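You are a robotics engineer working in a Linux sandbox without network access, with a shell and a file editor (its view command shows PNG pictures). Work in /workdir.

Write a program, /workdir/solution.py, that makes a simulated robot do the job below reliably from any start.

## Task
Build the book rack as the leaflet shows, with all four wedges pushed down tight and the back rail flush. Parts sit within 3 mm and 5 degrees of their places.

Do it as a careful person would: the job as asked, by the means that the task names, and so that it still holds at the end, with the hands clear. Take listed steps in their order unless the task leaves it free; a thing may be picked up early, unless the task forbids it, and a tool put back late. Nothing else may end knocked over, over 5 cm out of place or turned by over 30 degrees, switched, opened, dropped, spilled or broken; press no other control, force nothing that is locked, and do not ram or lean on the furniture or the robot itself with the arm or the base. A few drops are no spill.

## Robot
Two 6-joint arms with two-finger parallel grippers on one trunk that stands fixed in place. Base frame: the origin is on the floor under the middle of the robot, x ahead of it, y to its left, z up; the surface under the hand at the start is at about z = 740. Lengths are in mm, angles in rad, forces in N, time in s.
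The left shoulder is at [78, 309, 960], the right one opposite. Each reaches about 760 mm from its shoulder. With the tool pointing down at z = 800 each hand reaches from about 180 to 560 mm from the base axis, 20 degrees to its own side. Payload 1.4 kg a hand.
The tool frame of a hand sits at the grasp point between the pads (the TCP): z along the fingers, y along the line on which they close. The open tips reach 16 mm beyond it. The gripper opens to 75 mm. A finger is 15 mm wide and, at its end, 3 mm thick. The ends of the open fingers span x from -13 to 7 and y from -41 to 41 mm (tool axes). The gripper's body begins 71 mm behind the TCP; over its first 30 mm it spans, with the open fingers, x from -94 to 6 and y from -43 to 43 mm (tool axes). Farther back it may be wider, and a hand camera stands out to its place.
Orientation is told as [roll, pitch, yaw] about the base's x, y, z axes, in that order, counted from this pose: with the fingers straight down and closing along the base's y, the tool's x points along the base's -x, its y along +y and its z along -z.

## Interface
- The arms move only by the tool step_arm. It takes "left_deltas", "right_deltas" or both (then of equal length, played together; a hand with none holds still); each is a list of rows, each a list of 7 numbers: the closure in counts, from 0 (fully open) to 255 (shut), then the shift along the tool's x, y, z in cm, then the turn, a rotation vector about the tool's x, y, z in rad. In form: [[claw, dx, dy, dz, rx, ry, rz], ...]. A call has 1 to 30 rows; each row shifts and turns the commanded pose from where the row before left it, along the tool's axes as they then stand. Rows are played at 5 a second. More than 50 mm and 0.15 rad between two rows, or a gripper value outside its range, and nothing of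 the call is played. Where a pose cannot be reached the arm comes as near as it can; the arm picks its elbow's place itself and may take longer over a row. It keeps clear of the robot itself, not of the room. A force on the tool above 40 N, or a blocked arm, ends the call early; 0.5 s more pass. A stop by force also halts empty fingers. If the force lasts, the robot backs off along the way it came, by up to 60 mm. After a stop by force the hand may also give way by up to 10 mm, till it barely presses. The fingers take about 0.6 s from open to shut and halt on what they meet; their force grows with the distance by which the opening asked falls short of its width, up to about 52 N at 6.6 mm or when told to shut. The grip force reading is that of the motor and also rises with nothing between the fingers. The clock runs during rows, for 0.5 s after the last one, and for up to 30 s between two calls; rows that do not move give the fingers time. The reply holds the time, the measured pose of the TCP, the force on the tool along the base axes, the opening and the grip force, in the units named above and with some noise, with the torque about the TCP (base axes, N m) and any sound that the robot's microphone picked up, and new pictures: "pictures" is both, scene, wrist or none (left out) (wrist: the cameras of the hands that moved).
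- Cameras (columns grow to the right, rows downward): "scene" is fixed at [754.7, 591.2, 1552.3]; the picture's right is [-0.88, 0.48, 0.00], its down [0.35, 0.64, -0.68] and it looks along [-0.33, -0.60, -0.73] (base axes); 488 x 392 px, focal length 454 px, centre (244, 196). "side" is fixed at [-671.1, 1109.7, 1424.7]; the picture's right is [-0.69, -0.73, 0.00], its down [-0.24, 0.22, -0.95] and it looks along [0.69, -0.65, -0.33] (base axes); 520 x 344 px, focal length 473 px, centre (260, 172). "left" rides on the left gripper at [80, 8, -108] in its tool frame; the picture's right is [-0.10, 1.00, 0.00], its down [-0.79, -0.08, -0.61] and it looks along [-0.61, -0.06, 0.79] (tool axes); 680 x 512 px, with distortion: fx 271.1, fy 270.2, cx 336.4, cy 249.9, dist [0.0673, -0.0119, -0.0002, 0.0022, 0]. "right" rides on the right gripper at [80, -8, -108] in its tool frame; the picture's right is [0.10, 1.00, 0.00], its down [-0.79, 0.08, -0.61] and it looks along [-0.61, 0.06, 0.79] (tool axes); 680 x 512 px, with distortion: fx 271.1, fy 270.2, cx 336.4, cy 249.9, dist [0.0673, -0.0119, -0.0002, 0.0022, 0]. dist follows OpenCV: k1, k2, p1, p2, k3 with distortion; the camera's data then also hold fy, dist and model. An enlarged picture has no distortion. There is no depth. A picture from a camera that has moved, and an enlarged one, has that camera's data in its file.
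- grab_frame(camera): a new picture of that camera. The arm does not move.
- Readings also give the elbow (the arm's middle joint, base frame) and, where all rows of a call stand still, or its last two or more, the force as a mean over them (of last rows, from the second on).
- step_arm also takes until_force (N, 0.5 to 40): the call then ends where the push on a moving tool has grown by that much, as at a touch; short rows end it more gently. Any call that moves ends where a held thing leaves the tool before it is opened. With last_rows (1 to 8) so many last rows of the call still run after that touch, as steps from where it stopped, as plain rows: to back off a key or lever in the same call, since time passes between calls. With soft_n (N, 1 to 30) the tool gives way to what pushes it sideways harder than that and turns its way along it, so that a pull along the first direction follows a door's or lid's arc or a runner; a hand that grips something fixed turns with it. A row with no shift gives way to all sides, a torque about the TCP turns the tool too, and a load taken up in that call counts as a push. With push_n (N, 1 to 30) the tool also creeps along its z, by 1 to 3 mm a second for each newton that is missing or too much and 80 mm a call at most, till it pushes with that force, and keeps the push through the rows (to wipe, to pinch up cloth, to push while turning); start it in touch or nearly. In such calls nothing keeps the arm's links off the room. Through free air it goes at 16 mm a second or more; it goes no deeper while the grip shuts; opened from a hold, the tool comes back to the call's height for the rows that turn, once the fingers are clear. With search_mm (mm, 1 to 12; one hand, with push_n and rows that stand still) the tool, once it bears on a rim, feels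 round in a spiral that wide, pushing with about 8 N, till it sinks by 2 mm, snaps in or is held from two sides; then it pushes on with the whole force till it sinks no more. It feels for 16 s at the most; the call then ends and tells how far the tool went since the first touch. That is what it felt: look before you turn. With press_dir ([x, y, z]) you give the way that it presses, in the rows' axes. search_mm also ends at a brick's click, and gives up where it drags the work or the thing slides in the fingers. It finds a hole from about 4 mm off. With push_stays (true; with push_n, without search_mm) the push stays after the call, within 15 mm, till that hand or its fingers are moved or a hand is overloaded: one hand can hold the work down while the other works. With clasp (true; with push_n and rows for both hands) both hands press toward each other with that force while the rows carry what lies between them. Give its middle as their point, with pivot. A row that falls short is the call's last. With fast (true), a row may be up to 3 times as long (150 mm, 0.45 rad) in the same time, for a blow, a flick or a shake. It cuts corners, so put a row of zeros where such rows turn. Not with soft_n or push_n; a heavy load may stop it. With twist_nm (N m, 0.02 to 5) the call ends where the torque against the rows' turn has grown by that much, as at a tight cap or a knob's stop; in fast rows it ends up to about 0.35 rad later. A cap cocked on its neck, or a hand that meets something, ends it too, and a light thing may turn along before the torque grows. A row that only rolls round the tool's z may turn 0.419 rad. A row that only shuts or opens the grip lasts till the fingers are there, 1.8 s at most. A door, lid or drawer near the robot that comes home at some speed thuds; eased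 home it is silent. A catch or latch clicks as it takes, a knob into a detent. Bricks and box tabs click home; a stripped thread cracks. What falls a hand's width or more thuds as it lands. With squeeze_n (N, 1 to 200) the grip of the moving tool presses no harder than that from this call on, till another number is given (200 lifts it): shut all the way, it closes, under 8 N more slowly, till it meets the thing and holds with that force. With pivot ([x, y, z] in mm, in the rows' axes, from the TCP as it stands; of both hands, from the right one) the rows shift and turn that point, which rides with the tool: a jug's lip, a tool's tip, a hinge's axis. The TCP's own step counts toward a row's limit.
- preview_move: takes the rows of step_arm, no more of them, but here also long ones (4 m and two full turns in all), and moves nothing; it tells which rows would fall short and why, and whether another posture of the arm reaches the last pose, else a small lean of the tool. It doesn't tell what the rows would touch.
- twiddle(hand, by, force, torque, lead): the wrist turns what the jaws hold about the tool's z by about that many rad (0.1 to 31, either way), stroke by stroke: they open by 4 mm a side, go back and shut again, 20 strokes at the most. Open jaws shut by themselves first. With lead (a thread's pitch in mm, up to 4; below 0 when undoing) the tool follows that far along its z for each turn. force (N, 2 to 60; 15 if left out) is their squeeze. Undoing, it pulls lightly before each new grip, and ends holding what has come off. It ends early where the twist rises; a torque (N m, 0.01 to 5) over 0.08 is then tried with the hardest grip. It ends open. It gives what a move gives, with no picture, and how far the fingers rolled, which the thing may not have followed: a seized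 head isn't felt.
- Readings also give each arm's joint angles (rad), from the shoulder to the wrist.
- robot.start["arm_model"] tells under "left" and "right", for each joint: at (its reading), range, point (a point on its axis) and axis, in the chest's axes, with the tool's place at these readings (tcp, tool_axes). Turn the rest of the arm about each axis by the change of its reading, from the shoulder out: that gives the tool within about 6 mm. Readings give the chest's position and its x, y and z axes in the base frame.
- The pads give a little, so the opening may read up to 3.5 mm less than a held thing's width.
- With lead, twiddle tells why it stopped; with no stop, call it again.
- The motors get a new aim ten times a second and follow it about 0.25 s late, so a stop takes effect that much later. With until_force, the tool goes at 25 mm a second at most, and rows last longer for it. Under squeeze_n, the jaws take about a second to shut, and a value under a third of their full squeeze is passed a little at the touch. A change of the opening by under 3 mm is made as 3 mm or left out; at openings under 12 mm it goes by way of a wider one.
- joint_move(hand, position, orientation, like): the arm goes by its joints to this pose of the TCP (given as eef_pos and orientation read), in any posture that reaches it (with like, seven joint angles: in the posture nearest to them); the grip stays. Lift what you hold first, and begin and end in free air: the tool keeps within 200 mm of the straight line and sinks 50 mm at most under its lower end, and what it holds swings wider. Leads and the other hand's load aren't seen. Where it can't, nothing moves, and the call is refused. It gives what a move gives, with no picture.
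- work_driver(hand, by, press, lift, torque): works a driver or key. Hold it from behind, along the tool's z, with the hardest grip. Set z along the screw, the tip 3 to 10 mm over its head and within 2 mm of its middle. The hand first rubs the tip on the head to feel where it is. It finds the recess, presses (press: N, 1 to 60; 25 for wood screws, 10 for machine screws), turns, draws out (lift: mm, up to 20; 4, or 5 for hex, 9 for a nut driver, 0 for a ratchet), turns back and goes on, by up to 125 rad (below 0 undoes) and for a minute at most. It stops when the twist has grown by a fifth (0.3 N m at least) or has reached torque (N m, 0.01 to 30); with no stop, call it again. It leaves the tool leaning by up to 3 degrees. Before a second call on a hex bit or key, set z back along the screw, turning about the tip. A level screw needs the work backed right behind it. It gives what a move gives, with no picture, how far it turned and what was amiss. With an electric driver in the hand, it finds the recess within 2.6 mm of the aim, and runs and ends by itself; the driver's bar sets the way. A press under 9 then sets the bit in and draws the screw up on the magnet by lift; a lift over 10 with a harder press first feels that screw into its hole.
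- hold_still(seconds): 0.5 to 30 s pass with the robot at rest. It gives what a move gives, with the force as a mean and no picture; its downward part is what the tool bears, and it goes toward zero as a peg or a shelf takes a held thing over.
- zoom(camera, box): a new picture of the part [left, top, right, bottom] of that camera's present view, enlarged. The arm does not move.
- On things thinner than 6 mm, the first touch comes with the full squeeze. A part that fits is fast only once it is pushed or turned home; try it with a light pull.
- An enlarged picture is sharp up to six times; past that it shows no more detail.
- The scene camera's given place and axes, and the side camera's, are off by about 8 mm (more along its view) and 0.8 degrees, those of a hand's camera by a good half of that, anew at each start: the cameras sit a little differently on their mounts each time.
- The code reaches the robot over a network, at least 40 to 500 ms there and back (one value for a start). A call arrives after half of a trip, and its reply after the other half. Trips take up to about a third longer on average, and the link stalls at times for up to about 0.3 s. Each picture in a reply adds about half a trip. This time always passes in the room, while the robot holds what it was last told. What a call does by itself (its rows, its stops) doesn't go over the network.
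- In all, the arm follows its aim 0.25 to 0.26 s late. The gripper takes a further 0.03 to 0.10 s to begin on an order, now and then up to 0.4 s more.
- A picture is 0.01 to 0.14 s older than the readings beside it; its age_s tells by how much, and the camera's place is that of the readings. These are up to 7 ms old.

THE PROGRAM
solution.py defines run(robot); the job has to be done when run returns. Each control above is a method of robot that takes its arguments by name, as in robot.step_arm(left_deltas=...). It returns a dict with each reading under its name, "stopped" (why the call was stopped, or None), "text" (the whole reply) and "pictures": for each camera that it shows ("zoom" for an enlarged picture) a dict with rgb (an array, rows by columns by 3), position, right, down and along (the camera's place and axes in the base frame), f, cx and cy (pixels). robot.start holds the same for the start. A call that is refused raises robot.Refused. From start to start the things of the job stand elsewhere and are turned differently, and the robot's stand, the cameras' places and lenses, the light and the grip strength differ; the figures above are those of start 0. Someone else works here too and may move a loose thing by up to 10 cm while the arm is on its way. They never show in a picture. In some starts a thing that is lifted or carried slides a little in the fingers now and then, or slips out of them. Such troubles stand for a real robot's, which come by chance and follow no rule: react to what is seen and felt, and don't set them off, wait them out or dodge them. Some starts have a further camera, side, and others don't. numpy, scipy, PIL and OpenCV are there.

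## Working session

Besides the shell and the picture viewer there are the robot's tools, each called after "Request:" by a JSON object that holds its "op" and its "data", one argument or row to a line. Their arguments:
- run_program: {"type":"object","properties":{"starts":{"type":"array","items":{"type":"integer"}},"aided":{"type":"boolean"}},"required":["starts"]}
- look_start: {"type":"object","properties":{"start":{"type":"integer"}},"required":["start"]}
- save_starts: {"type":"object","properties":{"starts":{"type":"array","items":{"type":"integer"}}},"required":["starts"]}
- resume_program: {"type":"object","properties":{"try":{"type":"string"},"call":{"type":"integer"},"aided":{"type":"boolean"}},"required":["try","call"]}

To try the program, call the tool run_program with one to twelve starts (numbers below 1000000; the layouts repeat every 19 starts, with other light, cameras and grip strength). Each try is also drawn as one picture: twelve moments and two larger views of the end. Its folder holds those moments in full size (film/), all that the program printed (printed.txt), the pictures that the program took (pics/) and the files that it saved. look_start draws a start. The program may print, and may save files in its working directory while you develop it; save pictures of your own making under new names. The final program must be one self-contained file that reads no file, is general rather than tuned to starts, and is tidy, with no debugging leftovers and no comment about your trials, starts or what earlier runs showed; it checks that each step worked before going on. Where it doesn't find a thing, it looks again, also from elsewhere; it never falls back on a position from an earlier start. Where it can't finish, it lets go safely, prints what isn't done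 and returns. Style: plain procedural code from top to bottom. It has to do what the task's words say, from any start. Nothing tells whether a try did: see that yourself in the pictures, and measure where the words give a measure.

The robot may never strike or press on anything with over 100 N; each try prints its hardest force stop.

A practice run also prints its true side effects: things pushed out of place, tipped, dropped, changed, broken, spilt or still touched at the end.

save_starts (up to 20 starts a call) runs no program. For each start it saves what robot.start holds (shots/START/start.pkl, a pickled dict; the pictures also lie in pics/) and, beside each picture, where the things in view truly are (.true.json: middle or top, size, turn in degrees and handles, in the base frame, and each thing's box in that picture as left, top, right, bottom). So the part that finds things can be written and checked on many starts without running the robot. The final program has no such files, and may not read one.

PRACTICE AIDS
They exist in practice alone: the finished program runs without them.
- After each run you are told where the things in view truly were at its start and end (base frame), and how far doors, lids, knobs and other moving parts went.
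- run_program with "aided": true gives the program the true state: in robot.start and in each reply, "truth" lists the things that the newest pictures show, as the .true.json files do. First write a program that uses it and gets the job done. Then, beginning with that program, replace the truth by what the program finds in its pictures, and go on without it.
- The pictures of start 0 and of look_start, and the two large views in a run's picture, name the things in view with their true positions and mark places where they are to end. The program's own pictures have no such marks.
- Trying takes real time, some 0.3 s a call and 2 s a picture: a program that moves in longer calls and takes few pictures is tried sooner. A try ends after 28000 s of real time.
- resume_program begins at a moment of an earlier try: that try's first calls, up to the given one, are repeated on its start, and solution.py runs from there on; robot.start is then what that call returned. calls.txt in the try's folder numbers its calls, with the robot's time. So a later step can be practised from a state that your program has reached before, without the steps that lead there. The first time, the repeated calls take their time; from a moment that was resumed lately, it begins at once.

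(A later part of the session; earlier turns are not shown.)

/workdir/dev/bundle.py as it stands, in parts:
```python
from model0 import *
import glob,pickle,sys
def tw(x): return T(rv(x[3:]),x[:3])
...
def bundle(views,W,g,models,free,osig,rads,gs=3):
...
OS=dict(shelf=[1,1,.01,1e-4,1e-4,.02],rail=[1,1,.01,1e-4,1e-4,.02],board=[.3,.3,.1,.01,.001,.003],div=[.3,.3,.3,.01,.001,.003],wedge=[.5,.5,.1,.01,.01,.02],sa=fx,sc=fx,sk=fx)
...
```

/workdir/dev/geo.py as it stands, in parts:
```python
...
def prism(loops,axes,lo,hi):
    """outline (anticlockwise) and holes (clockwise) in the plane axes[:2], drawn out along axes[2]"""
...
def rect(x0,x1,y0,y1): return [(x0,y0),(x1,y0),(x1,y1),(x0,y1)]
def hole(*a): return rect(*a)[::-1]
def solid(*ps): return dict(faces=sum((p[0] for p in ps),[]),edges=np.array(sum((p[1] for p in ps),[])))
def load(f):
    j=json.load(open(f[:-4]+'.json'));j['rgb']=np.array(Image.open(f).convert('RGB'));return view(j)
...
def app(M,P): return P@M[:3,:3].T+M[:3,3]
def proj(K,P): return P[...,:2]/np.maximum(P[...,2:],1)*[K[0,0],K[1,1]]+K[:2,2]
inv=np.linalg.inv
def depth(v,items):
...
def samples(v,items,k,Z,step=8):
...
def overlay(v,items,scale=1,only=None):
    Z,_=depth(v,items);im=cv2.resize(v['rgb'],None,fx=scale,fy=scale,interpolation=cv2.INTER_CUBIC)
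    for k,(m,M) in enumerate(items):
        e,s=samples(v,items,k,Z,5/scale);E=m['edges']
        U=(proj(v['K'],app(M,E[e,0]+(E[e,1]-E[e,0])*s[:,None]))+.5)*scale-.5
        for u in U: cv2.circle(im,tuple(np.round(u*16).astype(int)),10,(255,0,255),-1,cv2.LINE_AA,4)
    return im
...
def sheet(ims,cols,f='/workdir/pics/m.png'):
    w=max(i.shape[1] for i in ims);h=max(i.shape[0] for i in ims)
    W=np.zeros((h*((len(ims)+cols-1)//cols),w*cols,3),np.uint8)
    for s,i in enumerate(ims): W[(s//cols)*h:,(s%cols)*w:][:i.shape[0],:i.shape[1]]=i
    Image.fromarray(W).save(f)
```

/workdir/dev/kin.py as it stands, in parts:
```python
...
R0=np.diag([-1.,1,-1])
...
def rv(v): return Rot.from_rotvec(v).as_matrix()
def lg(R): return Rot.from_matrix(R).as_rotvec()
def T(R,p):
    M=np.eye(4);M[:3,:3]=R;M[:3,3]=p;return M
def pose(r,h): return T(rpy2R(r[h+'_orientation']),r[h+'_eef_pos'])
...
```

```bash
cd /workdir/dev; cat > model1.py <<'EOF'
from geo import *
G0=dict(sh=110,t0=18,t1=46,tc=1.5,h0=122.7,h1=139.2,hw=5.4,sw=6.4,sl=25.5,pt=14,r0=43.3,r1=55.3,rl=110,st=39,
 bf=84,bx1=-52,bz1=97,bx2=27.5,n0=42,n1=56,nz=105.7,m0=17,m1=47,mz0=23.2,mz1=40,
 df=56,dx1=-45,dz1=69,dx2=27.3,dn0=42,dn1=56,dnz=77,dt=25,dtz=11,
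 q0=109,q1=126,qm=6.8,qz=14.5,
 wb=5.7,wa=10,
 ax=80,ay=28,az=17.3,cy0=-98,kx=20,ky0=-175,ky1=25,kz=27)
def models(g):
    class o:pass
    for k,v in g.items(): setattr(o,k,v)
    end=[(60,o.sh),(o.t1,o.sh),(o.t1,155-o.tc),(o.t1-o.tc,155),(o.t0+o.tc,155),(o.t0,155-o.tc),(o.t0,o.sh)]
    end=end+[(-x,y) for x,y in end[::-1]]
    out=end+[(-x,-y) for x,y in end]
    c=(o.t0+o.t1)/2
    holes=[hole(sx*c-o.hw,sx*c+o.hw,*sorted((sy*o.h0,sy*o.h1))) for sx in(-1,1) for sy in(-1,1)]+[hole(-o.sl,o.sl,-o.sw,o.sw)]
    shelf=solid(prism([out]+holes,(0,1,2),o.st-o.pt,o.st),prism([rect(o.r0,o.r1,-o.rl,o.rl)],(0,1,2),0,o.st-o.pt),prism([rect(-o.r1,-o.r0,-o.rl,o.rl)],(0,1,2),0,o.st-o.pt))
    board=solid(prism([[(-66,0),(66,0),(66,120),(o.n1,120),(o.n1,o.nz),(o.n0,o.nz),(o.n0,120),(o.bx2,120),(o.bx1,o.bz1),(-66,o.bf)],hole(o.m0,o.m1,o.mz0,o.mz1),hole(-o.m1,-o.m0,o.mz0,o.mz1)],(0,2,1),-7.5,7.5))
    div=solid(prism([[(-60,o.dtz),(-o.dt,o.dtz),(-o.dt,0),(o.dt,0),(o.dt,o.dtz),(60,o.dtz),(60,91),(o.dn1,91),(o.dn1,o.dnz),(o.dn0,o.dnz),(o.dn0,91),(o.dx2,91),(o.dx1,o.dz1),(-60,o.df)]],(0,2,1),-6,6))
    def n(a,b): return [(a,0),(a,o.qz),(b,o.qz),(b,0)]
    rail=solid(prism([[(-139,0)]+n(-o.q1,-o.q0)+n(-o.qm,o.qm)+n(o.q0,o.q1)+[(139,0),(139,28),(-139,28)]],(1,2,0),-6,6))
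    wedge=solid(prism([[(-o.wb,0),(o.wb,0),(o.wa,76),(-o.wa,76)]],(1,2,0),-5,5))
    sa=solid(prism([rect(-o.ax,o.ax,-o.ay,o.ay)],(0,1,2),0,o.az))
    sc=solid(prism([rect(-o.ax,o.ax,o.cy0,o.ay)],(0,1,2),0,o.az))
    sk=solid(prism([rect(-o.kx,o.kx,o.ky0,o.ky1)],(0,1,2),0,o.kz))
    return dict(shelf=shelf,board=board,div=div,rail=rail,wedge=wedge,sa=sa,sc=sc,sk=sk)
def P(x,y,z,a=0): return T(rv([0,0,np.radians(a)]),[x,y,z])
def world(xb,yl,shelf,rail):
    W=[('shelf',P(shelf[0],shelf[1],740,shelf[2]-90)),('rail',P(rail[0],rail[1],740,rail[2]-90)),('board',P(xb,yl,746)),('board',P(xb,yl-570,746)),('div',P(xb,yl-640,747.5)),
     ('sa',P(xb,yl,740)),('sc',P(xb,yl-570,740)),('sk',P(xb-175,yl+5,740))]
    return W+[('wedge',P(xb-175,yl+5-50*i,744)) for i in range(4)]
def true_world(s):
    import glob
    th={}
    for f in glob.glob(f'/workdir/shots/{s%19}/pics/*.true.json'):
        for t in json.load(open(f))['things']: th.setdefault(t['name'],[]).append(t)
    b=max(th['walnut end board'],key=lambda t:t['centre'][1])['centre'];s=th['maple shelf'][0];r=th['notched back rail'][0]
    return world(b[0],b[1],s['centre'][:2]+[s['yaw']],r['centre'][:2]+[r['yaw']])
EOF
sed -i 's/^from model0 import \*/from model1 import */' bundle.py
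python3 - <<'EOF'
import re
s=open('/workdir/dev/bundle.py').read()
s=s.replace("*.3\n","*.3\n                if 'mask' in v: w*=~v['mask'][U[:,1].astype(int),U[:,0].astype(int)]\n")
open('/workdir/dev/bundle.py','w').write(s)
EOF
cat > cal1.py <<'EOF'
from bundle import *
np.set_printoptions(precision=2,suppress=True,linewidth=150)
Ms=models(G0)
def search(v,W):
    items=[(Ms[n],inv(v['T'])@M) for n,M in W]
    Z,_=depth(v,items);Ps=[];Ns=[]
    for k,(m,M) in enumerate(items):
        e,s=samples(v,items,k,Z,6);E=m['edges']
        Ps.append(app(M,E[e,0]+(E[e,1]-E[e,0])*s[:,None]));D=proj(v['K'],app(M,E[e,1]))-proj(v['K'],app(M,E[e,0]))
        D/=np.linalg.norm(D,axis=1)[:,None];Ns.append(np.c_[-D[:,1],D[:,0]])
    Pc=np.vstack(Ps);N=np.vstack(Ns);rng=np.random.default_rng(0);H,Wd=Z.shape
    c=np.zeros((1,6))
    for blur,sc,n in((3,1,4000),(2,.3,2000),(1.5,.1,1000)):
        L=cv2.GaussianBlur(v['log'],(0,0),blur);ok=(~v['mask'])[...,None];gx=cv2.Sobel(L,-1,1,0)*ok*blur;gy=cv2.Sobel(L,-1,0,1)*ok*blur
        X=c[rng.integers(len(c),size=n)]+rng.normal(size=(n,6))*[4,4,4,.04,.04,.04]*sc
        U=proj(v['K'],np.einsum('hij,pj->hpi',Rot.from_rotvec(X[:,3:]).as_matrix(),Pc)+X[:,None,:3])
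        x=np.clip(U[...,0]+.5,0,Wd-1).astype(int);y=np.clip(U[...,1]+.5,0,H-1).astype(int)
        s=np.minimum(np.linalg.norm(gx[y,x]*N[:,:1]+gy[y,x]*N[:,1:],axis=2),1.5).sum(1)
        c=X[np.argsort(-s)[:10]]
    return v['T']@inv(tw(c[0]))
for run,s in(('006_start8',8),('006_start11',11)):
    W=true_world(s);log,st=pickle.load(open(f'../runs/{run}/log.pkl','rb'));log=[l for l in log if l['tag']=='cal']
    views=[]
    for h in('left','right'):
        vs=[load(f) for f in sorted(glob.glob(f'../runs/{run}/pics/*{h}.png'))[1:]]
        m=np.percentile([v['rgb'].max(2) for v in vs],80,axis=0)<85
        m[355:]=1
        m=cv2.dilate(m.astype(np.uint8),np.ones((9,9),np.uint8))>0
        for v in vs: v['mask']=m;v['h']=h;v['C']=search(v,W)
        views+=vs
    print(len(views),len(log))
    g,W=bundle(views,W,G0,models,[],OS,[6,6,4,4,3,3])
    g,W=bundle(views,W,G0,models,['ax','ay','az','cy0','kx','ky0','ky1','kz','st','pt','r1','q0','q1','wa','dtz'],OS,[4,4,3,3,3,3])
    for n,M in W: print(n,M[:3,3],np.degrees(lg(M[:3,:3])))
    pickle.dump([(v['h'],v['T'],v['C'],l) for v,l in zip(views,log)]+[st],open(f'cal{s}.pkl','wb'))
    if s==8: sheet([overlay(v,[(Ms[n],inv(v['C'])@M) for n,M in W])[:400] for v in views[::11]],2)
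EOF
time python3 cal1.py
```

```text
44 44
res [0.22 0.32 0.24 0.23 0.17 0.22 0.14 0.2  0.25 0.18 0.2  0.19 0.17 0.21 0.13 0.22 0.18 0.22 0.14 0.15 0.27 0.21 0.26 0.56 0.34 0.19 0.21 0.4  0.38
 0.2  0.2  0.29 0.26 0.3  0.41 0.29 0.26 0.28 0.23 0.31 0.18 0.23 0.33 0.23]

res [0.2  0.29 0.21 0.2  0.16 0.19 0.12 0.15 0.23 0.16 0.17 0.17 0.16 0.19 0.1  0.21 0.16 0.22 0.12 0.14 0.24 0.17 0.24 0.49 0.29 0.17 0.2  0.38 0.36
 0.18 0.18 0.27 0.25 0.3  0.33 0.26 0.24 0.25 0.21 0.27 0.18 0.21 0.28 0.22]
ax=79.96(0.11) ay=27.95(0.08) az=17.14(0.13) cy0=-98.69(0.37) kx=20.03(0.05) ky0=-175.02(0.24) ky1=25.01(0.27) kz=27.24(0.19) st=38.46(0.13) pt=14.11(0.12) r1=55.87(0.13) q0=108.95(0.48) q1=126.09(0.59) wa=9.40(0.12) dtz=12.16(0.46)
shelf [537.58 -49.43 740.  ] [   0.     -0.   -178.48]
rail [ 353.08 -102.72  740.  ] [ -0.     0.   155.74]
board [564.73 255.12 745.85] [0.15 0.01 0.09]
board [ 564.78 -315.05  745.87] [-0.2  -0.02 -0.23]
div [ 565.05 -385.43  746.97] [-0.42 -0.01 -0.14]
sa [565. 255. 740.] [ 0.  0. -0.]
sc [ 565. -315.  740.] [-0. -0.  0.]
sk [390. 260. 740.] [-0. -0. -0.]
wedge [390.15 260.   743.98] [ 0.05 -0.13 -0.39]
wedge [390.21 210.13 743.98] [ 0.1  -0.13 -0.67]
wedge [390.34 160.11 743.96] [-0.15 -0.15 -0.57]
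wedge [390.   110.02 743.95] [ 0.03 -0.01 -0.43]
44 44
res [0.28 0.17 0.16 0.14 0.2  0.18 0.16 0.17 0.2  0.21 0.2  0.21 0.29 0.16 0.18 0.16 0.16 0.19 0.21 0.22 0.18 0.2  0.21 0.28 0.17 0.25 0.33 0.21 0.26
 0.47 0.2  0.25 0.28 0.18 0.19 0.21 0.31 0.29 0.96 0.28 0.25 0.2  0.18 0.16]

res [0.24 0.18 0.16 0.12 0.2  0.16 0.16 0.14 0.19 0.19 0.19 0.18 0.25 0.15 0.15 0.14 0.15 0.18 0.18 0.17 0.17 0.15 0.24 0.26 0.16 0.22 0.34 0.18 0.25
 0.28 0.19 0.24 0.24 0.15 0.17 0.18 0.3  0.26 0.8  0.27 0.24 0.22 0.2  0.14]
ax=79.96(0.10) ay=27.96(0.09) az=17.28(0.13) cy0=-98.54(0.26) kx=20.00(0.05) ky0=-174.98(0.22) ky1=25.18(0.28) kz=27.37(0.21) st=38.78(0.14) pt=14.09(0.15) r1=55.73(0.13) q0=109.06(0.55) q1=126.32(0.53) wa=9.37(0.12) dtz=11.94(0.44)
shelf [508.23  88.35 740.  ] [ -0.    -0.   168.74]
rail [364.18  11.28 740.  ] [ 0.   -0.   -4.39]
board [514.77 354.89 745.89] [ 0.04 -0.01  0.09]
board [ 514.89 -215.07  745.92] [-0.11 -0.01 -0.01]
div [ 515.2  -285.37  747.17] [-0.24 -0.01 -0.06]
sa [515. 355. 740.] [ 0.  0. -0.]
sc [ 515. -215.  740.] [-0. -0.  0.]
sk [340. 360. 740.] [-0. -0. -0.]
wedge [340.06 359.89 743.98] [ 0.07 -0.13 -0.88]
wedge [340.09 310.12 743.98] [ 0.06 -0.1  -0.79]
wedge [340.26 260.23 743.96] [ 0.01 -0.16 -0.19]
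wedge [340.26 210.14 743.97] [ 0.   -0.17 -0.25]
real	3m45.331s
user	3m16.248s
sys	1m11.689s
```

View /workdir/pics/m.png

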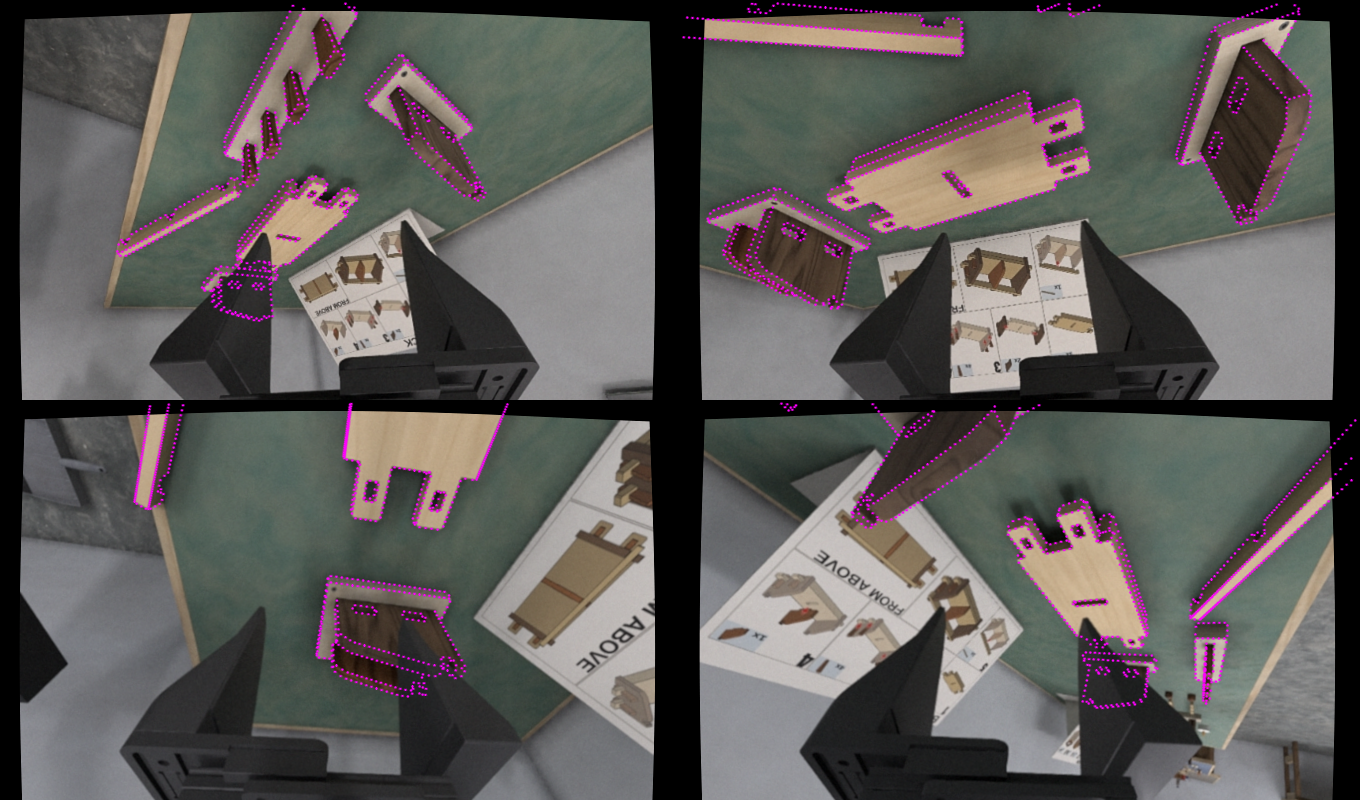

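```bash
cd /workdir/dev; cat > kin2.py <<'EOF'
from kin import *
PT=np.array([[0,0,919.],[20,0,960],[20,0,1224],[265,0,1284],[304.5,0,1210],[265,0,1174.7]])
AX=np.array([[0,0,1.],[0,1,0],[0,1,0],[0,1,0],[-1,0,0],[0,0,-1]])
Q0=np.array([0,0,np.pi/2,np.pi/2,np.pi/2,0])
def fk(h,q):
    s=1 if h=='right' else -1
    M=T(np.eye(3),[60,-300*s,0]);P=[];A=[]
    for i in range(6):
        ax=AX[i]*(s if i in(0,4,5) else 1)
        P.append(M[:3,:3]@PT[i]+M[:3,3]);A.append(M[:3,:3]@ax)
        R=rv(ax*(q[i]-Q0[i]));M=M@T(R,PT[i]-R@PT[i])
    M=M@T(R0,[221,0,1043.7]);P=np.array(P);A=np.array(A)
    return M,np.vstack([np.cross(A,M[:3,3]-P).T,A.T]),P,A
def ikq(h,G,q):
    q=np.array(q,float)
    for it in range(8):
        M,Jm,_,_=fk(h,q);e=np.r_[G[:3,3]-M[:3,3],lg(G[:3,:3]@M[:3,:3].T)]
        q+=np.linalg.solve(Jm,e)
    return q
def grav(h,q):
    M,_,P,A=fk(h,q)
    ms=[(1,(P[1]+P[2])/2,1.2),(2,(P[2]+P[3])/2,.9),(3,P[3],.45),(4,P[4],.4),(5,(M@[-40,0,-100,1])[:3],.7),(5,(M@[80,0,-108,1])[:3],.05)]
    return np.array([sum(A[i]@np.cross(c-P[i],[0,0,-9.81*m])/1000 for k,c,m in ms if k>=i) for i in range(6)])
EOF
cat > cal2.py <<'EOF'
import pickle
from kin2 import *
from scipy.optimize import least_squares
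np.set_printoptions(precision=2,suppress=True,linewidth=170)
inv=np.linalg.inv
def tw(x): return T(rv(x[3:]),x[:3])
for s in(8,11):
  D=pickle.load(open(f'cal{s}.pkl','rb'))[:-1]
  for h in('left','right'):
    d=[x for x in D if x[0]==h]
    Q=np.array([np.array(x[3][h+'_joint angles'])[J] for x in d])
    E=np.array([np.r_[(inv(fk(h,q)[0])@pose(x[3],h))[:3,3]] for q,x in zip(Q,d)]);
    Mn=inv(pose(d[0][3],h))@d[0][1]
    Q=np.array([ikq(h,x[1]@inv(Mn),q) for q,x in zip(Q,d)])
    Gv=np.array([grav(h,q) for q in Q])
    QC=np.array([ikq(h,x[3]['cmd'][h],q) for q,x in zip(Q,d)])
    S=np.sign(np.diff(np.vstack([Q[:1],Q]),axis=0))
    print(s,h,'fk check',np.abs(E).max(0))
    for mode in('off','grav','grav+dir'):
        def res(p):
            out=[]
            for q,g,sg,x in zip(Q,Gv,S,d):
                dq=p[:6]+(p[12:18]*g if 'grav' in mode else 0)+(p[18:24]*sg if 'dir' in mode else 0)
                X=inv(fk(h,q+dq)[0]@Mn@tw(p[6:12]))@x[2]
                out.append(np.r_[X[:3,3],lg(X[:3,:3])*300])
            return np.r_[np.ravel(out),p[6:9]/4,p[9:12]/.008,p[:6]/.1,p[12:]/.1]
        r=least_squares(res,np.zeros(24),loss='soft_l1');p=r.x;R=r.fun[:6*len(d)].reshape(-1,6)
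        print('  ',mode,'med res',np.median(np.abs(R),0),'off',np.degrees(p[:6]),'mount',p[6:9],np.degrees(p[9:12]))
        if mode!='off':print('        grav deg/Nm',np.degrees(p[12:18]),'dir',np.degrees(p[18:]))
    if s==8:
        DQ=np.array([ikq(h,x[2]@inv(Mn@tw(p[6:12])),q)-q for q,x in zip(Q,d)])
        for a,b,c in zip(DQ,Gv,S): print(np.degrees(a),b[1:],c.astype(int))
EOF
python3 cal2.py
```

```text
8 left fk check [0.7  0.46 0.5 ]
   off med res [0.68 0.67 0.53 0.61 0.86 0.5 ] off [ 0.53  0.08  0.13 -0.08  1.36 -0.32] mount [-0.44 -1.93 -7.61] [0.13 0.43 0.31]
   grav med res [0.62 0.43 0.41 0.41 0.85 0.49] off [ 0.57 -0.73 -0.93 -0.27  1.4  -0.28] mount [-0.29 -3.51 -6.21] [0.17 0.4  0.29]
        grav deg/Nm [-0.    0.08  0.14  1.12  0.4   1.78] dir [0. 0. 0. 0. 0. 0.]
   grav+dir med res [0.34 0.28 0.47 0.42 0.42 0.69] off [ 0.6  -0.6  -0.68 -0.39  1.44 -0.27] mount [-0.18 -2.24 -7.33] [0.14 0.37 0.26]
        grav deg/Nm [ 0.    0.08  0.14  0.7   0.26 -0.64] dir [-0.16 -0.03 -0.02 -0.08 -0.08 -0.09]
[ 0.55 -0.13 -0.22  0.31  1.58  0.  ] [4.73 5.73 0.66 0.04 0.01] [0 0 0 0 0 0]
[ 0.56 -0.73  0.68 -0.53  1.2  -0.14] [7.68 5.39 0.32 0.1  0.01] [-1  1 -1  1 -1 -1]
[ 0.8   0.   -0.06  0.29  1.52 -0.17] [ 3.77  5.74  0.68 -0.16  0.02] [ 1 -1  1 -1  1  1]
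[ 0.94 -0.38 -0.18  0.69  1.39 -0.08] [ 3.28  5.8   0.83 -0.1   0.03] [-1 -1  1 -1 -1 -1]
[ 0.4   0.04  0.22 -0.19  1.55 -0.24] [10.42  5.41  0.35 -0.06  0.01] [ 1  1 -1  1 -1  1]
[ 0.68  0.    0.15 -0.02  1.44 -0.29] [ 7.65  5.63  0.57  0.04 -0.01] [-1 -1  1 -1 -1 -1]
[ 0.49  0.2  -0.06  0.03  1.42 -0.2 ] [ 7.96  5.69  0.62 -0.08  0.03] [ 1  1 -1  1  1 -1]
[ 0.46  0.03  0.81 -0.66  1.55 -0.49] [11.36  5.64  0.62 -0.09 -0.  ] [ 1  1 -1  1  1  1]
[ 0.53 -0.32  0.    0.22  1.03 -0.22] [4.97 5.86 0.83 0.03 0.02] [-1 -1  1 -1 -1 -1]
[ 0.62 -0.08  0.04 -0.1   1.52 -0.09] [6.32 5.54 0.49 0.04 0.  ] [ 1  1 -1  1 -1  1]
[ 0.59 -0.19  0.45 -0.3   1.56 -0.06] [ 7.92  5.63  0.56 -0.05  0.02] [ 1  1 -1 -1  1 -1]
[ 0.51  0.12  0.15 -0.02  1.47 -0.33] [ 9.29  5.65  0.59 -0.06  0.  ] [ 1  1 -1 -1  1  1]
[ 0.66  0.28  0.19 -0.31  2.02 -0.14] [10.58  5.57  0.61 -0.01  0.02] [ 1  1 -1  1 -1 -1]
[ 0.78 -0.06  0.05  0.12  1.12 -0.23] [ 7.28  5.48  0.5  -0.08  0.02] [-1 -1  1 -1  1  1]
[ 0.39  0.1   0.18 -0.17  1.76 -0.31] [10.09  5.56  0.49  0.15 -0.02] [ 1  1 -1  1 -1  1]
[ 0.68 -0.24  0.5  -0.41  1.11 -0.26] [ 8.3   5.56  0.49  0.13 -0.03] [-1 -1  1  1  1  1]
[ 0.48  0.42 -0.19  0.27  1.4  -0.44] [ 9.47  5.72  0.68 -0.08  0.01] [ 1  1 -1 -1  1 -1]
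[ 0.78 -0.13  0.3  -0.03  1.13 -0.52] [ 7.11  5.53  0.69 -0.09 -0.02] [-1 -1  1 -1  1  1]
[ 0.77 -0.3   0.76 -0.66  1.62 -0.03] [10.65  5.33  0.28  0.17 -0.03] [-1  1 -1  1 -1 -1]
[ 0.77  0.09  0.02 -0.06  1.53 -0.12] [ 8.48  5.47  0.4   0.12 -0.02] [-1 -1  1 -1 -1 -1]
[ 0.35  0.32 -0.36  0.2   1.26 -0.1 ] [10.74  5.35  0.34 -0.23  0.03] [ 1  1 -1  1  1 -1]
[ 0.67  0.29 -0.28  0.35  1.51 -0.53] [8.85 5.58 0.65 0.05 0.02] [-1 -1  1 -1 -1  1]
8 right fk check [0.48 0.38 0.6 ]
   off med res [2.   1.33 0.61 0.5  0.74 0.8 ] off [-1.38  0.91 -1.75  2.5  -2.89 -2.68] mount [ 0.4  -0.11 -1.8 ] [-0.62  0.43  0.24]
   grav med res [1.69 0.84 0.56 0.44 0.52 0.61] off [-1.35  1.16 -5.54  2.43 -2.93 -2.69] mount [ 0.32 -0.52 -1.22] [-0.73  0.33  0.2 ]
        grav deg/Nm [-0.   -0.03  0.67  0.54  0.66 -2.45] dir [0. 0. 0. 0. 0. 0.]
   grav+dir med res [1.42 0.67 0.55 0.43 0.56 0.55] off [-1.33  1.11 -5.    2.36 -2.92 -2.69] mount [ 0.22 -0.55 -1.6 ] [-0.74  0.35  0.21]
        grav deg/Nm [-0.   -0.02  0.56  0.68  0.49 -1.92] dir [-0.14  0.02  0.1   0.07 -0.08 -0.  ]
[-1.35  1.54 -3.17  3.13 -2.92 -2.68] [ 9.5   5.3   0.23  0.04 -0.01] [0 0 0 0 0 0]
[-0.22  2.73 -5.96  5.25 -1.12 -1.17] [ 9.75  5.44  0.39  0.21 -0.03] [ 1  1 -1 -1 -1 -1]
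[-1.81  1.29 -1.73  2.7  -3.09 -3.11] [ 3.53  5.77  0.74  0.09 -0.01] [ 1 -1  1 -1  1 -1]
[-0.99  1.36 -2.76  2.65 -3.11 -2.54] [ 8.43  5.14  0.08 -0.16  0.03] [-1  1 -1  1  1  1]
[-1.87  0.58 -1.15  2.18 -2.97 -3.11] [ 6.13  5.58  0.51 -0.08  0.  ] [ 1 -1  1 -1 -1 -1]
[-1.34  0.93 -2.47  2.93 -2.93 -2.69] [ 9.25  5.26  0.19  0.19 -0.  ] [-1  1 -1  1 -1 -1]
[-1.49  0.77 -1.54  2.69 -2.86 -2.95] [7.07 5.56 0.58 0.1  0.02] [ 1 -1  1 -1  1  1]
[-1.42  1.1  -2.31  2.74 -3.02 -2.68] [ 9.54  5.46  0.39 -0.06 -0.01] [ 1  1 -1  1  1  1]
[-1.51  0.73 -1.47  1.87 -3.06 -2.92] [ 9.37  5.3   0.23 -0.18 -0.01] [ 1 -1  1  1  1  1]
[-1.37  0.81 -1.49  2.54 -3.06 -2.82] [ 5.86  5.7   0.72 -0.04  0.01] [-1 -1  1 -1 -1 -1]
[-1.44  0.56 -1.26  2.1  -3.12 -2.9 ] [ 9.44  5.67  0.59 -0.12 -0.03] [ 1  1 -1  1  1  1]
[-1.22  0.55 -1.21  2.46 -2.87 -2.57] [7.17 5.76 0.79 0.06 0.02] [-1 -1  1 -1 -1 -1]
[-1.14  1.36 -2.67  2.77 -2.71 -2.63] [ 8.15  5.08  0.07  0.24 -0.03] [-1  1 -1  1 -1 -1]
[-1.45  1.38 -2.89  3.6  -2.92 -2.79] [ 9.28  5.68  0.62  0.13 -0.03] [ 1  1 -1 -1  1  1]
[-1.5   1.78 -3.05  3.39 -3.07 -2.69] [ 8.08  5.57  0.51 -0.05  0.02] [ 1 -1 -1  1  1 -1]
[-0.98  2.4  -4.55  4.18 -2.91 -2.61] [ 9.58  5.36  0.32  0.19 -0.03] [-1  1 -1  1 -1  1]
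[-1.72  1.06 -1.89  2.71 -3.34 -2.88] [ 6.95  5.59  0.54 -0.03  0.  ] [ 1 -1  1 -1  1 -1]
[-1.99  0.74 -1.38  2.66 -3.19 -3.08] [ 5.84  5.53  0.76  0.01 -0.  ] [ 1 -1  1 -1 -1 -1]
[-1.79  0.83 -1.77  2.42 -3.14 -3.16] [ 8.16  5.39  0.32 -0.15 -0.  ] [ 1  1 -1  1  1  1]
[-1.2   1.06 -1.84  2.64 -2.91 -2.74] [ 7.75  5.55  0.51 -0.15  0.03] [-1 -1  1 -1 -1 -1]
[-0.91  2.55 -4.96  4.48 -2.82 -2.35] [10.48  5.53  0.48  0.13 -0.02] [-1  1 -1  1 -1  1]
[-1.85  0.47 -0.93  1.88 -3.03 -3.15] [ 6.44  5.39  0.32 -0.16  0.02] [ 1 -1  1  1  1 -1]
11 left fk check [0.53 0.44 0.51]
   off med res [1.35 0.87 0.99 0.78 1.43 0.79] off [-0.7   1.28 -2.3   3.62 -0.61 -2.39] mount [4.71 0.54 7.99] [0.34 1.13 0.28]
   grav med res [1.31 0.9  1.02 0.82 0.7  0.37] off [-0.7   1.96 -7.14  3.67 -0.58 -2.38] mount [4.62 1.69 7.16] [0.27 1.14 0.29]
        grav deg/Nm [-0.   -0.07  0.91 -0.7  -1.31  1.45] dir [0. 0. 0. 0. 0. 0.]
   grav+dir med res [0.99 0.73 0.72 0.94 0.58 0.92] off [-0.68  2.09 -8.44  3.72 -0.58 -2.45] mount [4.43 2.08 6.81] [0.24 1.18 0.29]
        grav deg/Nm [ 0.   -0.08  1.16 -0.99 -1.6   0.23] dir [-0.2   0.07  0.09  0.01 -0.12 -0.05]
11 right fk check [0.68 0.31 0.39]
   off med res [2.68 3.16 3.33 0.86 0.58 0.94] off [-0.37  3.85 -5.54  7.66  1.68 -1.48] mount [-1.96 -4.98  5.03] [ 0.76 -0.27 -0.13]
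   grav med res [2.31 2.08 3.61 1.05 0.58 0.74] off [ -0.41   4.85 -15.59   8.14   1.61  -1.53] mount [-1.73 -5.06  4.84] [ 0.64 -0.26 -0.13]
        grav deg/Nm [ 0.   -0.12  1.82 -1.04  1.98 -1.27] dir [0. 0. 0. 0. 0. 0.]
   grav+dir med res [2.34 2.03 2.92 1.32 0.78 0.67] off [ -0.45   4.88 -16.4    8.1    1.58  -1.57] mount [-1.09 -3.08  3.22] [ 0.65 -0.24 -0.14]
        grav deg/Nm [ 0.   -0.11  2.04 -2.17  2.11 -2.68] dir [-0.34 -0.04  0.04 -0.13 -0.04 -0.24]
```

```bash
cd /workdir/dev; cat > cal3.py <<'EOF'
import pickle
from kin2 import *
from scipy.optimize import least_squares
np.set_printoptions(precision=2,suppress=True,linewidth=170)
inv=np.linalg.inv
def tw(x): return T(rv(x[3:]),x[:3])
for s in(8,11):
  D=pickle.load(open(f'cal{s}.pkl','rb'))[:-1]
  for h in('left','right'):
    d=[x for x in D if x[0]==h]
    Q=np.array([np.array(x[3][h+'_joint angles'])[J] for x in d])
    Mn=inv(pose(d[0][3],h))@d[0][1]
    Q=np.array([ikq(h,x[1]@inv(Mn),q) for q,x in zip(Q,d)])
    Gv=np.array([grav(h,q) for q in Q]);F=[fk(h,q) for q in Q]
    S=np.sign(np.diff(np.vstack([Q[:1],Q]),axis=0))
    print(s,h)
    for mode in('rot+const','rot+pos','rot+pos+dir','rot+pos+dir+grav'):
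        def res(p):
            out=[]
            for (M,Jm,_,_),g,sg,x,q in zip(F,Gv,S,d,Q):
                e=(p[21:27]*sg if 'dir' in mode else 0)+(p[27:33]*(g-Gv.mean(0)) if 'grav' in mode else 0)+np.zeros(6)
                Mt=T(fk(h,q+p[:6]+e)[0][:3,:3],M[:3,3]+p[12:15]+Jm[:3]@((p[15:21] if 'pos' in mode else 0)+e))
                X=inv(Mt@Mn@tw(p[6:12]))@x[2]
                out.append(np.r_[X[:3,3],lg(X[:3,:3])*300])
            return np.r_[np.ravel(out),p[6:9]/4,p[9:12]/.008,p[:6]/.1,p[12:15]/10,p[15:]/.03]
        r=least_squares(res,np.zeros(33),loss='soft_l1');p=r.x;R=r.fun[:6*len(d)].reshape(-1,6)
        print('  ',mode,'med res',np.median(np.abs(R),0),'off',np.degrees(p[:6]),'mount',p[6:9],np.degrees(p[9:12]))
    print('        const',p[12:15],'pos',np.degrees(p[15:21]),'dir',np.degrees(p[21:27]),'grav',np.degrees(p[27:]))
EOF
python3 cal3.py
```

```text
8 left
   rot+const med res [0.47 0.54 0.71 0.7  0.86 0.52] off [ 0.19  0.02  0.02  0.02  1.27 -0.66] mount [ 1.18 -3.31 -6.44] [0.17 0.4  0.24]
   rot+pos med res [0.32 0.42 0.51 0.59 0.8  0.55] off [ 0.31  0.02  0.02  0.02  1.32 -0.54] mount [ 0.6  -2.86 -6.89] [0.17 0.39 0.25]
   rot+pos+dir med res [0.35 0.19 0.29 0.64 0.5  0.61] off [ 0.35  0.03  0.03  0.03  1.36 -0.51] mount [ 0.71 -2.26 -7.02] [0.12 0.36 0.23]
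   rot+pos+dir+grav med res [0.43 0.16 0.34 0.35 0.59 0.68] off [ 0.3   0.02  0.02  0.02  1.37 -0.56] mount [ 0.87 -2.87 -6.49] [0.13 0.33 0.21]
        const [-3.48 -1.74  1.86] pos [ 0.1   0.42 -0.23 -0.11  0.94 -0.22] dir [-0.16 -0.08 -0.06 -0.07 -0.08 -0.08] grav [ 0.    0.06  0.64  0.12  0.27 -0.28]
8 right
   rot+const med res [1.51 1.42 0.91 0.57 0.69 0.5 ] off [-0.62  0.55  0.55  0.55 -2.76 -2.06] mount [-0.41 -2.94 -0.04] [-0.57  0.24  0.17]
   rot+pos med res [0.82 0.38 0.32 0.56 0.71 0.71] off [-0.87  0.56  0.56  0.56 -2.81 -2.29] mount [-0.89  1.71 -3.95] [-0.61  0.28  0.21]
   rot+pos+dir med res [0.68 0.47 0.22 0.43 0.65 0.58] off [-0.92  0.56  0.56  0.56 -2.85 -2.37] mount [-0.83  1.48 -3.8 ] [-0.66  0.25  0.19]
   rot+pos+dir+grav med res [0.7  0.55 0.25 0.48 0.45 0.53] off [-0.91  0.56  0.56  0.56 -2.86 -2.36] mount [-0.82  0.57 -2.95] [-0.7   0.24  0.18]
        const [ 5.77 -4.35  3.57] pos [-0.73  0.11  0.31  1.28 -3.15 -0.34] dir [-0.09 -0.06 -0.03  0.02 -0.04 -0.01] grav [-0.    0.    0.23  0.7   0.64 -0.31]
11 left
   rot+const med res [3.03 0.87 0.65 0.65 0.98 0.55] off [ 0.03  0.85  0.85  0.85 -0.51 -1.65] mount [ 5.52 -1.2   8.42] [0.34 1.16 0.33]
   rot+pos med res [0.45 0.35 0.56 0.64 0.95 0.54] off [ 0.05  0.87  0.87  0.87 -0.48 -1.64] mount [5.06 4.15 2.68] [0.3  1.16 0.33]
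   rot+pos+dir med res [0.5  0.29 0.32 0.61 0.45 0.57] off [ 0.09  0.87  0.87  0.87 -0.49 -1.65] mount [5.13 4.21 2.78] [0.29 1.17 0.33]
   rot+pos+dir+grav med res [0.46 0.33 0.27 0.53 0.45 0.46] off [ 0.07  0.87  0.87  0.87 -0.46 -1.66] mount [5.08 4.11 2.96] [0.29 1.14 0.33]
        const [ 7.69  0.84 -2.18] pos [-0.37  0.15 -0.16  2.48 -0.73 -0.46] dir [-0.14 -0.04  0.02  0.01 -0.09 -0.08] grav [-0.    0.03  0.33  0.21 -1.03 -0.02]
11 right
   rot+const med res [2.25 3.36 2.53 0.71 0.59 0.89] off [-0.26  2.    2.    2.    1.71 -1.3 ] mount [ 1.11 -9.49  7.29] [ 0.71 -0.23 -0.21]
   rot+pos med res [0.48 0.83 0.61 0.7  0.63 0.85] off [-0.17  2.01  2.01  2.01  1.72 -1.2 ] mount [ 1.75 -1.08 -4.26] [ 0.7  -0.23 -0.23]
   rot+pos+dir med res [0.54 0.8  0.79 0.7  0.46 0.21] off [-0.05  2.01  2.01  2.01  1.72 -1.1 ] mount [ 1.82 -1.53 -3.76] [ 0.64 -0.24 -0.24]
   rot+pos+dir+grav med res [0.67 0.7  0.83 0.76 0.49 0.27] off [-0.09  2.02  2.02  2.02  1.75 -1.12] mount [ 1.68 -2.45 -2.8 ] [ 0.58 -0.21 -0.21]
        const [23.34  5.54 -4.04] pos [ 0.45 -0.04 -0.33  6.57  2.66 -0.49] dir [-0.16 -0.05 -0.02 -0.07 -0.08 -0.11] grav [0.   0.01 0.12 0.8  2.02 0.05]
```

```bash
cd /workdir/dev; cat > cal4.py <<'EOF'
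import pickle
from kin2 import *
from scipy.optimize import least_squares
np.set_printoptions(precision=2,suppress=True,linewidth=170)
inv=np.linalg.inv
def tw(x): return T(rv(x[3:]),x[:3])
for s in(8,11):
  D=pickle.load(open(f'cal{s}.pkl','rb'))[:-1]
  for h in('left','right'):
    d=[x for x in D if x[0]==h]
    Q=np.array([np.array(x[3][h+'_joint angles'])[J] for x in d])
    Mn=inv(pose(d[0][3],h))@d[0][1]
    Q=np.array([ikq(h,x[1]@inv(Mn),q) for q,x in zip(Q,d)])
    Gv=np.array([grav(h,q) for q in Q]);F=[fk(h,q) for q in Q]
    QC=np.array([ikq(h,x[3]['cmd'][h],q) for q,x in zip(Q,d)])
    S=np.sign(np.diff(np.vstack([Q[:1],Q]),axis=0))
    print(s,h)
    for mode in('base','base+dir','base+dir+rot','base+dir+gain','base+dir+grav','base+dir+gain+grav+rot'):
        def res(p):
            out=[]
            for (M,Jm,_,_),g,sg,x,q in zip(F,Gv,S,d,Q):
                e=(p[21:27]*sg if 'dir' in mode else 0)+(p[27:33]*(g-Gv.mean(0)) if 'grav' in mode else 0)+(p[15:21]*(q-Q.mean(0)) if 'gain' in mode else 0)
                Mt=tw(np.r_[p[12:15],p[33:36]*('rot' in mode)])@fk(h,q+p[:6]+e)[0]
                X=inv(Mt@Mn@tw(p[6:12]))@x[2]
                out.append(np.r_[X[:3,3],lg(X[:3,:3])*300])
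            return np.r_[np.ravel(out),p[6:9]/4,p[9:12]/.008,p[:6]/.1,p[12:15]/30,p[15:]/.03]
        r=least_squares(res,np.zeros(36),loss='soft_l1');p=r.x;R=r.fun[:6*len(d)].reshape(-1,6)
        print('  ',mode,'cost %.1f'%r.cost,np.median(np.abs(R),0),'off',np.degrees(p[:6]),'mount',p[6:9],'base',p[12:15])
    print('        gain',np.degrees(p[15:21]),'dir',np.degrees(p[21:27]),'grav',np.degrees(p[27:33]),np.degrees(p[33:]))
EOF
python3 cal4.py
```

```text
8 left
   base cost 43.1 [0.51 0.57 0.53 0.65 0.91 0.42] off [ 0.18  0.34  0.09 -0.34  1.28 -0.64] mount [ 0.15 -3.13 -6.33] base [-3.06 -1.92  2.92]
   base+dir cost 29.1 [0.36 0.29 0.28 0.57 0.51 0.55] off [ 0.25  0.49 -0.02 -0.37  1.34 -0.6 ] mount [ 0.28 -2.22 -6.85] base [-3.46 -1.54  2.29]
   base+dir+rot cost 15.6 [0.37 0.31 0.13 0.43 0.37 0.34] off [-0.03  1.19  0.2  -0.6   0.66 -0.41] mount [ 0.44 -2.24 -6.97] base [13.82  4.94 -0.17]
   base+dir+gain cost 24.9 [0.38 0.33 0.37 0.4  0.52 0.71] off [ 0.28  0.13 -0.32  0.28  1.37 -0.57] mount [ 0.39 -2.48 -6.63] base [-2.18 -1.99 -0.66]
   base+dir+grav cost 24.7 [0.43 0.19 0.41 0.4  0.58 0.67] off [ 0.26  0.39 -0.23 -0.09  1.35 -0.6 ] mount [ 0.4  -2.69 -6.49] base [-3.32 -1.72  1.5 ]
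   base+dir+gain+grav+rot cost 10.1 [0.32 0.23 0.21 0.19 0.19 0.18] off [-0.06  1.02 -0.04 -0.03  0.8  -0.44] mount [ 0.6  -2.5  -6.37] base [16.16  1.5  -1.78]
        gain [ 0.29 -0.59 -0.06 -0.61 -0.31  0.04] dir [-0.22 -0.09 -0.04 -0.03 -0.1  -0.06] grav [ 0.    0.13  0.12 -0.22  0.27 -0.21] [ 0.15 -1.16 -0.24]
8 right
   base cost 59.5 [0.8  0.5  0.28 0.58 0.72 0.59] off [-0.79 -0.21  0.68  1.22 -2.8  -2.17] mount [ 0.54  1.42 -3.44] base [ 6.98 -2.91  2.28]
   base+dir cost 54.8 [0.64 0.68 0.22 0.54 0.6  0.46] off [-0.77  0.    0.42  1.26 -2.84 -2.2 ] mount [ 0.55  1.1  -3.27] base [ 6.07 -3.2   2.66]
   base+dir+rot cost 53.1 [0.71 0.47 0.27 0.44 0.64 0.45] off [-0.78  0.04  0.33  1.33 -3.07 -2.11] mount [ 0.47  1.17 -3.31] base [ 7.22 -8.05  0.86]
   base+dir+gain cost 50.6 [0.57 0.59 0.3  0.56 0.67 0.57] off [-0.78 -0.31  0.85  1.17 -2.85 -2.21] mount [ 0.63  0.73 -2.95] base [ 7.28 -2.92  3.03]
   base+dir+grav cost 49.5 [0.77 0.53 0.19 0.45 0.47 0.56] off [-0.8   0.07  0.35  1.26 -2.85 -2.22] mount [ 0.55  0.41 -2.65] base [ 5.58 -3.15  3.62]
   base+dir+gain+grav+rot cost 43.6 [0.71 0.62 0.24 0.45 0.3  0.45] off [-0.93  0.34  1.14  0.84 -3.01 -2.11] mount [ 0.38 -0.06 -2.36] base [18.45 -5.69  3.97]
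        gain [ 0.26 -0.07 -0.29  0.45  0.52  0.04] dir [-0.13 -0.05  0.   -0.04 -0.09 -0.09] grav [0.   0.02 0.19 1.17 2.67 0.21] [-0.12 -0.71  0.17]
11 left
   base cost 46.5 [0.48 0.48 0.46 0.67 1.18 0.62] off [-0.22  0.1   0.05  2.47 -0.53 -1.93] mount [3.75 3.96 3.23] base [ 8.79  1.18 -1.34]
   base+dir cost 38.0 [0.46 0.33 0.32 0.57 0.53 0.8 ] off [-0.16  0.19 -0.33  2.77 -0.53 -1.93] mount [3.77 4.39 2.88] base [ 8.4   1.41 -3.06]
   base+dir+rot cost 25.1 [0.46 0.36 0.26 0.6  0.33 0.47] off [-0.49  0.83 -0.09  2.65 -0.67 -1.9 ] mount [3.85 3.9  3.57] base [22.16  1.28 -2.97]
   base+dir+gain cost 32.3 [0.46 0.33 0.19 0.65 0.56 0.71] off [-0.19 -0.14 -0.12  2.84 -0.5  -1.89] mount [3.84 4.77 2.17] base [ 9.93  0.8  -4.69]
   base+dir+grav cost 35.0 [0.48 0.32 0.2  0.57 0.43 0.57] off [-0.15  0.24 -0.38  2.77 -0.5  -1.9 ] mount [3.73 4.27 3.09] base [ 8.23  1.66 -2.8 ]
   base+dir+gain+grav+rot cost 20.1 [0.38 0.37 0.18 0.47 0.44 0.23] off [-0.52  0.6   0.15  2.74 -0.67 -1.86] mount [3.85 3.77 3.48] base [26.14  0.66 -3.95]
        gain [ 0.23  0.   -0.48 -0.77 -0.03  0.01] dir [-0.17 -0.01  0.07  0.07 -0.1  -0.08] grav [-0.   -0.01 -0.03  0.79  0.6   0.09] [-0.05 -1.02 -0.29]
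11 right
   base cost 87.6 [0.46 0.85 0.65 0.81 0.65 0.71] off [ 0.06 -0.19 -0.35  6.57  1.76 -0.97] mount [ 1.91 -1.75 -3.61] base [23.52  5.78 -7.64]
   base+dir cost 76.0 [0.59 0.83 0.69 0.65 0.4  0.25] off [ 0.02  0.03 -0.39  6.4   1.76 -1.  ] mount [ 1.92 -2.11 -3.23] base [22.51  5.64 -6.36]
   base+dir+rot cost 68.1 [0.53 0.61 0.78 0.68 0.38 0.47] off [-0.25 -0.22 -0.59  6.58  1.38 -0.96] mount [ 1.89 -2.09 -3.52] base [19.52 -4.6  -9.86]
   base+dir+gain cost 67.1 [0.51 0.93 0.58 1.02 0.52 0.37] off [ 0.   -0.44  0.    6.56  1.81 -1.02] mount [ 1.77 -2.74 -2.63] base [24.41  6.74 -6.59]
   base+dir+grav cost 69.4 [0.57 0.86 0.66 0.81 0.46 0.29] off [-0.03 -0.09 -0.48  6.63  1.79 -1.04] mount [ 1.94 -3.01 -2.5 ] base [22.92  6.12 -6.21]
   base+dir+gain+grav+rot cost 60.9 [0.5  0.49 0.52 0.65 0.39 0.33] off [-0.34 -0.21  0.2   6.1   1.34 -0.98] mount [ 1.79 -2.83 -2.69] base [24.74 -3.63 -7.15]
        gain [ 0.14  0.13 -0.46 -0.34 -0.77 -0.03] dir [-0.17 -0.    0.   -0.07 -0.08 -0.06] grav [-0.   -0.09 -0.21  0.58  0.26 -0.28] [-0.51 -0.14  0.29]
```

```bash
cd /workdir/dev; cat > cal5.py <<'EOF'
import pickle
from kin2 import *
np.set_printoptions(precision=2,suppress=True,linewidth=170)
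inv=np.linalg.inv
import sys
for s in(8,11):
  D=pickle.load(open(f'cal{s}.pkl','rb'))[:-1]
  for h in('left','right'):
    d=[x for x in D if x[0]==h]
    Q=np.array([np.array(x[3][h+'_joint angles'])[J] for x in d])
    QC=np.array([ikq(h,x[3]['cmd'][h],q) for q,x in zip(Q,d)])
    S=[]
    for i in range(1,len(d)):
        C=d[i-1][3]['cmd'][h];G=d[i][3]['cmd'][h];t=.93
        M=T(C[:3,:3]@rv(t*lg(C[:3,:3].T@G[:3,:3])),C[:3,3]+t*(G[:3,3]-C[:3,3]))
        S.append(QC[i]-ikq(h,M,QC[i]))
    S=np.degrees(S);E=np.degrees(Q-QC)[1:]
    print(s,h)
    for j in range(6):
        print('  J%d'%(j+1),'+',np.sort(E[S[:,j]>.3,j]),'-',np.sort(E[S[:,j]<-.3,j]))
EOF
python3 cal5.py
```

```text
8 left
  J1 + [-0.53 -0.42 -0.4  -0.35 -0.3  -0.24 -0.2  -0.18 -0.01] - [0.22 0.3  0.43 0.46 0.53 0.54 0.57 0.58 0.7 ]
  J2 + [-1.74 -1.35 -1.31 -1.26 -1.25 -1.19 -1.16 -1.09 -1.01 -0.96 -0.65 -0.26] - [1.06 1.35 1.63 1.75 1.77 1.91 2.12]
  J3 + [-1.29 -1.25 -1.25 -1.11 -0.98 -0.87] - [0.07 0.52 0.55 0.57 0.68 0.8  0.85 1.04 1.39 1.56 1.89]
  J4 + [-1.68 -1.3  -1.27 -1.16 -1.09 -0.83 -0.62 -0.5  -0.38 -0.36] - [-0.31  1.22  1.24  1.27  1.36  1.39  1.72  1.8 ]
  J5 + [-0.93 -0.86 -0.82 -0.81 -0.8  -0.8  -0.75 -0.73 -0.55 -0.53] - [-0.03  0.78  0.79  0.95  1.05  1.11  1.19  1.22  1.24  1.35]
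  J6 + [-0.81 -0.78 -0.77 -0.69 -0.63 -0.59 -0.55 -0.5  -0.45] - [0.43 0.61 0.61 0.67 0.72 0.73 0.75 0.8  0.84 0.9  0.93]
8 right
  J1 + [-0.55 -0.4  -0.4  -0.38 -0.37 -0.36 -0.24 -0.03 -0.02] - [0.13 0.18 0.24 0.27 0.37 0.4  0.44 0.57]
  J2 + [-1.63 -1.52 -1.46 -1.44 -1.34 -1.3  -1.2  -1.18 -0.91] - [0.81 1.03 1.07 1.48 1.81 1.84 1.95]
  J3 + [-1.42 -1.36 -1.26 -1.1  -1.05 -0.84 -0.75 -0.58 -0.57] - [0.7  0.74 0.96 0.97 1.1  1.23 1.31 1.32 1.77 2.06]
  J4 + [-1.52 -1.42 -1.41 -1.07 -1.05 -0.93 -0.93 -0.89 -0.8  -0.58  0.3   0.38] - [0.05 0.59 0.98 1.12 1.15 1.17 1.32 1.56]
  J5 + [-1.34 -1.28 -1.28 -1.2  -1.12 -1.12 -1.1  -1.08 -1.08] - [0.31 0.92 0.94 1.02 1.03 1.08 1.13 1.15 1.2  1.2  1.46]
  J6 + [-0.84 -0.82 -0.68 -0.67 -0.57 -0.57 -0.54 -0.5  -0.47] - [0.41 0.49 0.53 0.57 0.64 0.67 0.68 0.72 0.74 0.78 0.81]
11 left
  J1 + [-0.52 -0.45 -0.43 -0.38 -0.35 -0.35 -0.22 -0.2  -0.14 -0.09 -0.05 -0.01] - [-0.27 -0.07  0.12  0.23  0.27  0.64]
  J2 + [-1.74 -1.52 -1.44 -1.34 -1.19 -1.17 -1.08 -1.08 -0.95 -0.87 -0.82] - [-0.01  0.34  1.    1.38  1.52  1.61  1.68  1.81  2.04]
  J3 + [-0.85 -0.81 -0.77 -0.69 -0.65 -0.63 -0.55 -0.41] - [0.4  1.08 1.21 1.25 1.33 1.38 1.38 1.44 1.48 1.56 1.82 2.08]
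  J4 + [-1.66 -1.48 -1.4  -1.22 -1.07 -1.05 -1.04 -0.94 -0.94 -0.42 -0.27] - [0.65 0.7  0.83 0.85 0.86 0.9  1.05]
  J5 + [-1.09 -1.08 -1.   -0.98 -0.89 -0.89 -0.86 -0.85 -0.76] - [0.97 1.04 1.21 1.25 1.27 1.28 1.41 1.61]
  J6 + [-1.24 -1.12 -1.04 -0.87 -0.85 -0.85 -0.83 -0.72 -0.65] - [0.77 0.79 0.89 0.92 0.99 1.01 1.04 1.07 1.18 1.22 1.27 1.35]
11 right
  J1 + [-0.83 -0.44 -0.32 -0.31 -0.29 -0.29 -0.24 -0.17 -0.16] - [-0.09  0.14  0.16  0.33  0.4 ]
  J2 + [-1.66 -1.55 -1.41 -1.33 -1.22 -1.21 -1.21 -1.05 -1.02 -0.95 -0.83 -0.71  0.22] - [1.11 1.39 1.39 1.43 1.75 2.33]
  J3 + [-1.84 -1.24 -1.1  -1.09 -0.83 -0.63 -0.61] - [0.45 0.63 0.76 0.8  0.84 1.04 1.12 1.23 1.31 1.45 1.67 1.68]
  J4 + [-1.46 -1.34 -1.24 -1.17 -1.08 -0.95 -0.93 -0.89 -0.81 -0.78 -0.77] - [0.99 1.24 1.26 1.29 1.69]
  J5 + [-1.41 -1.26 -1.22 -1.22 -1.21 -1.1  -1.06 -1.   -0.76  0.35  0.75] - [0.89 1.09 1.09 1.16 1.19 1.21 1.24 1.25]
  J6 + [-1.22 -1.18 -0.98 -0.91 -0.89 -0.75 -0.7  -0.65 -0.58 -0.53] - [0.41 0.48 0.52 0.66 0.67 0.72 0.74 0.84 0.96 1.2 ]
```

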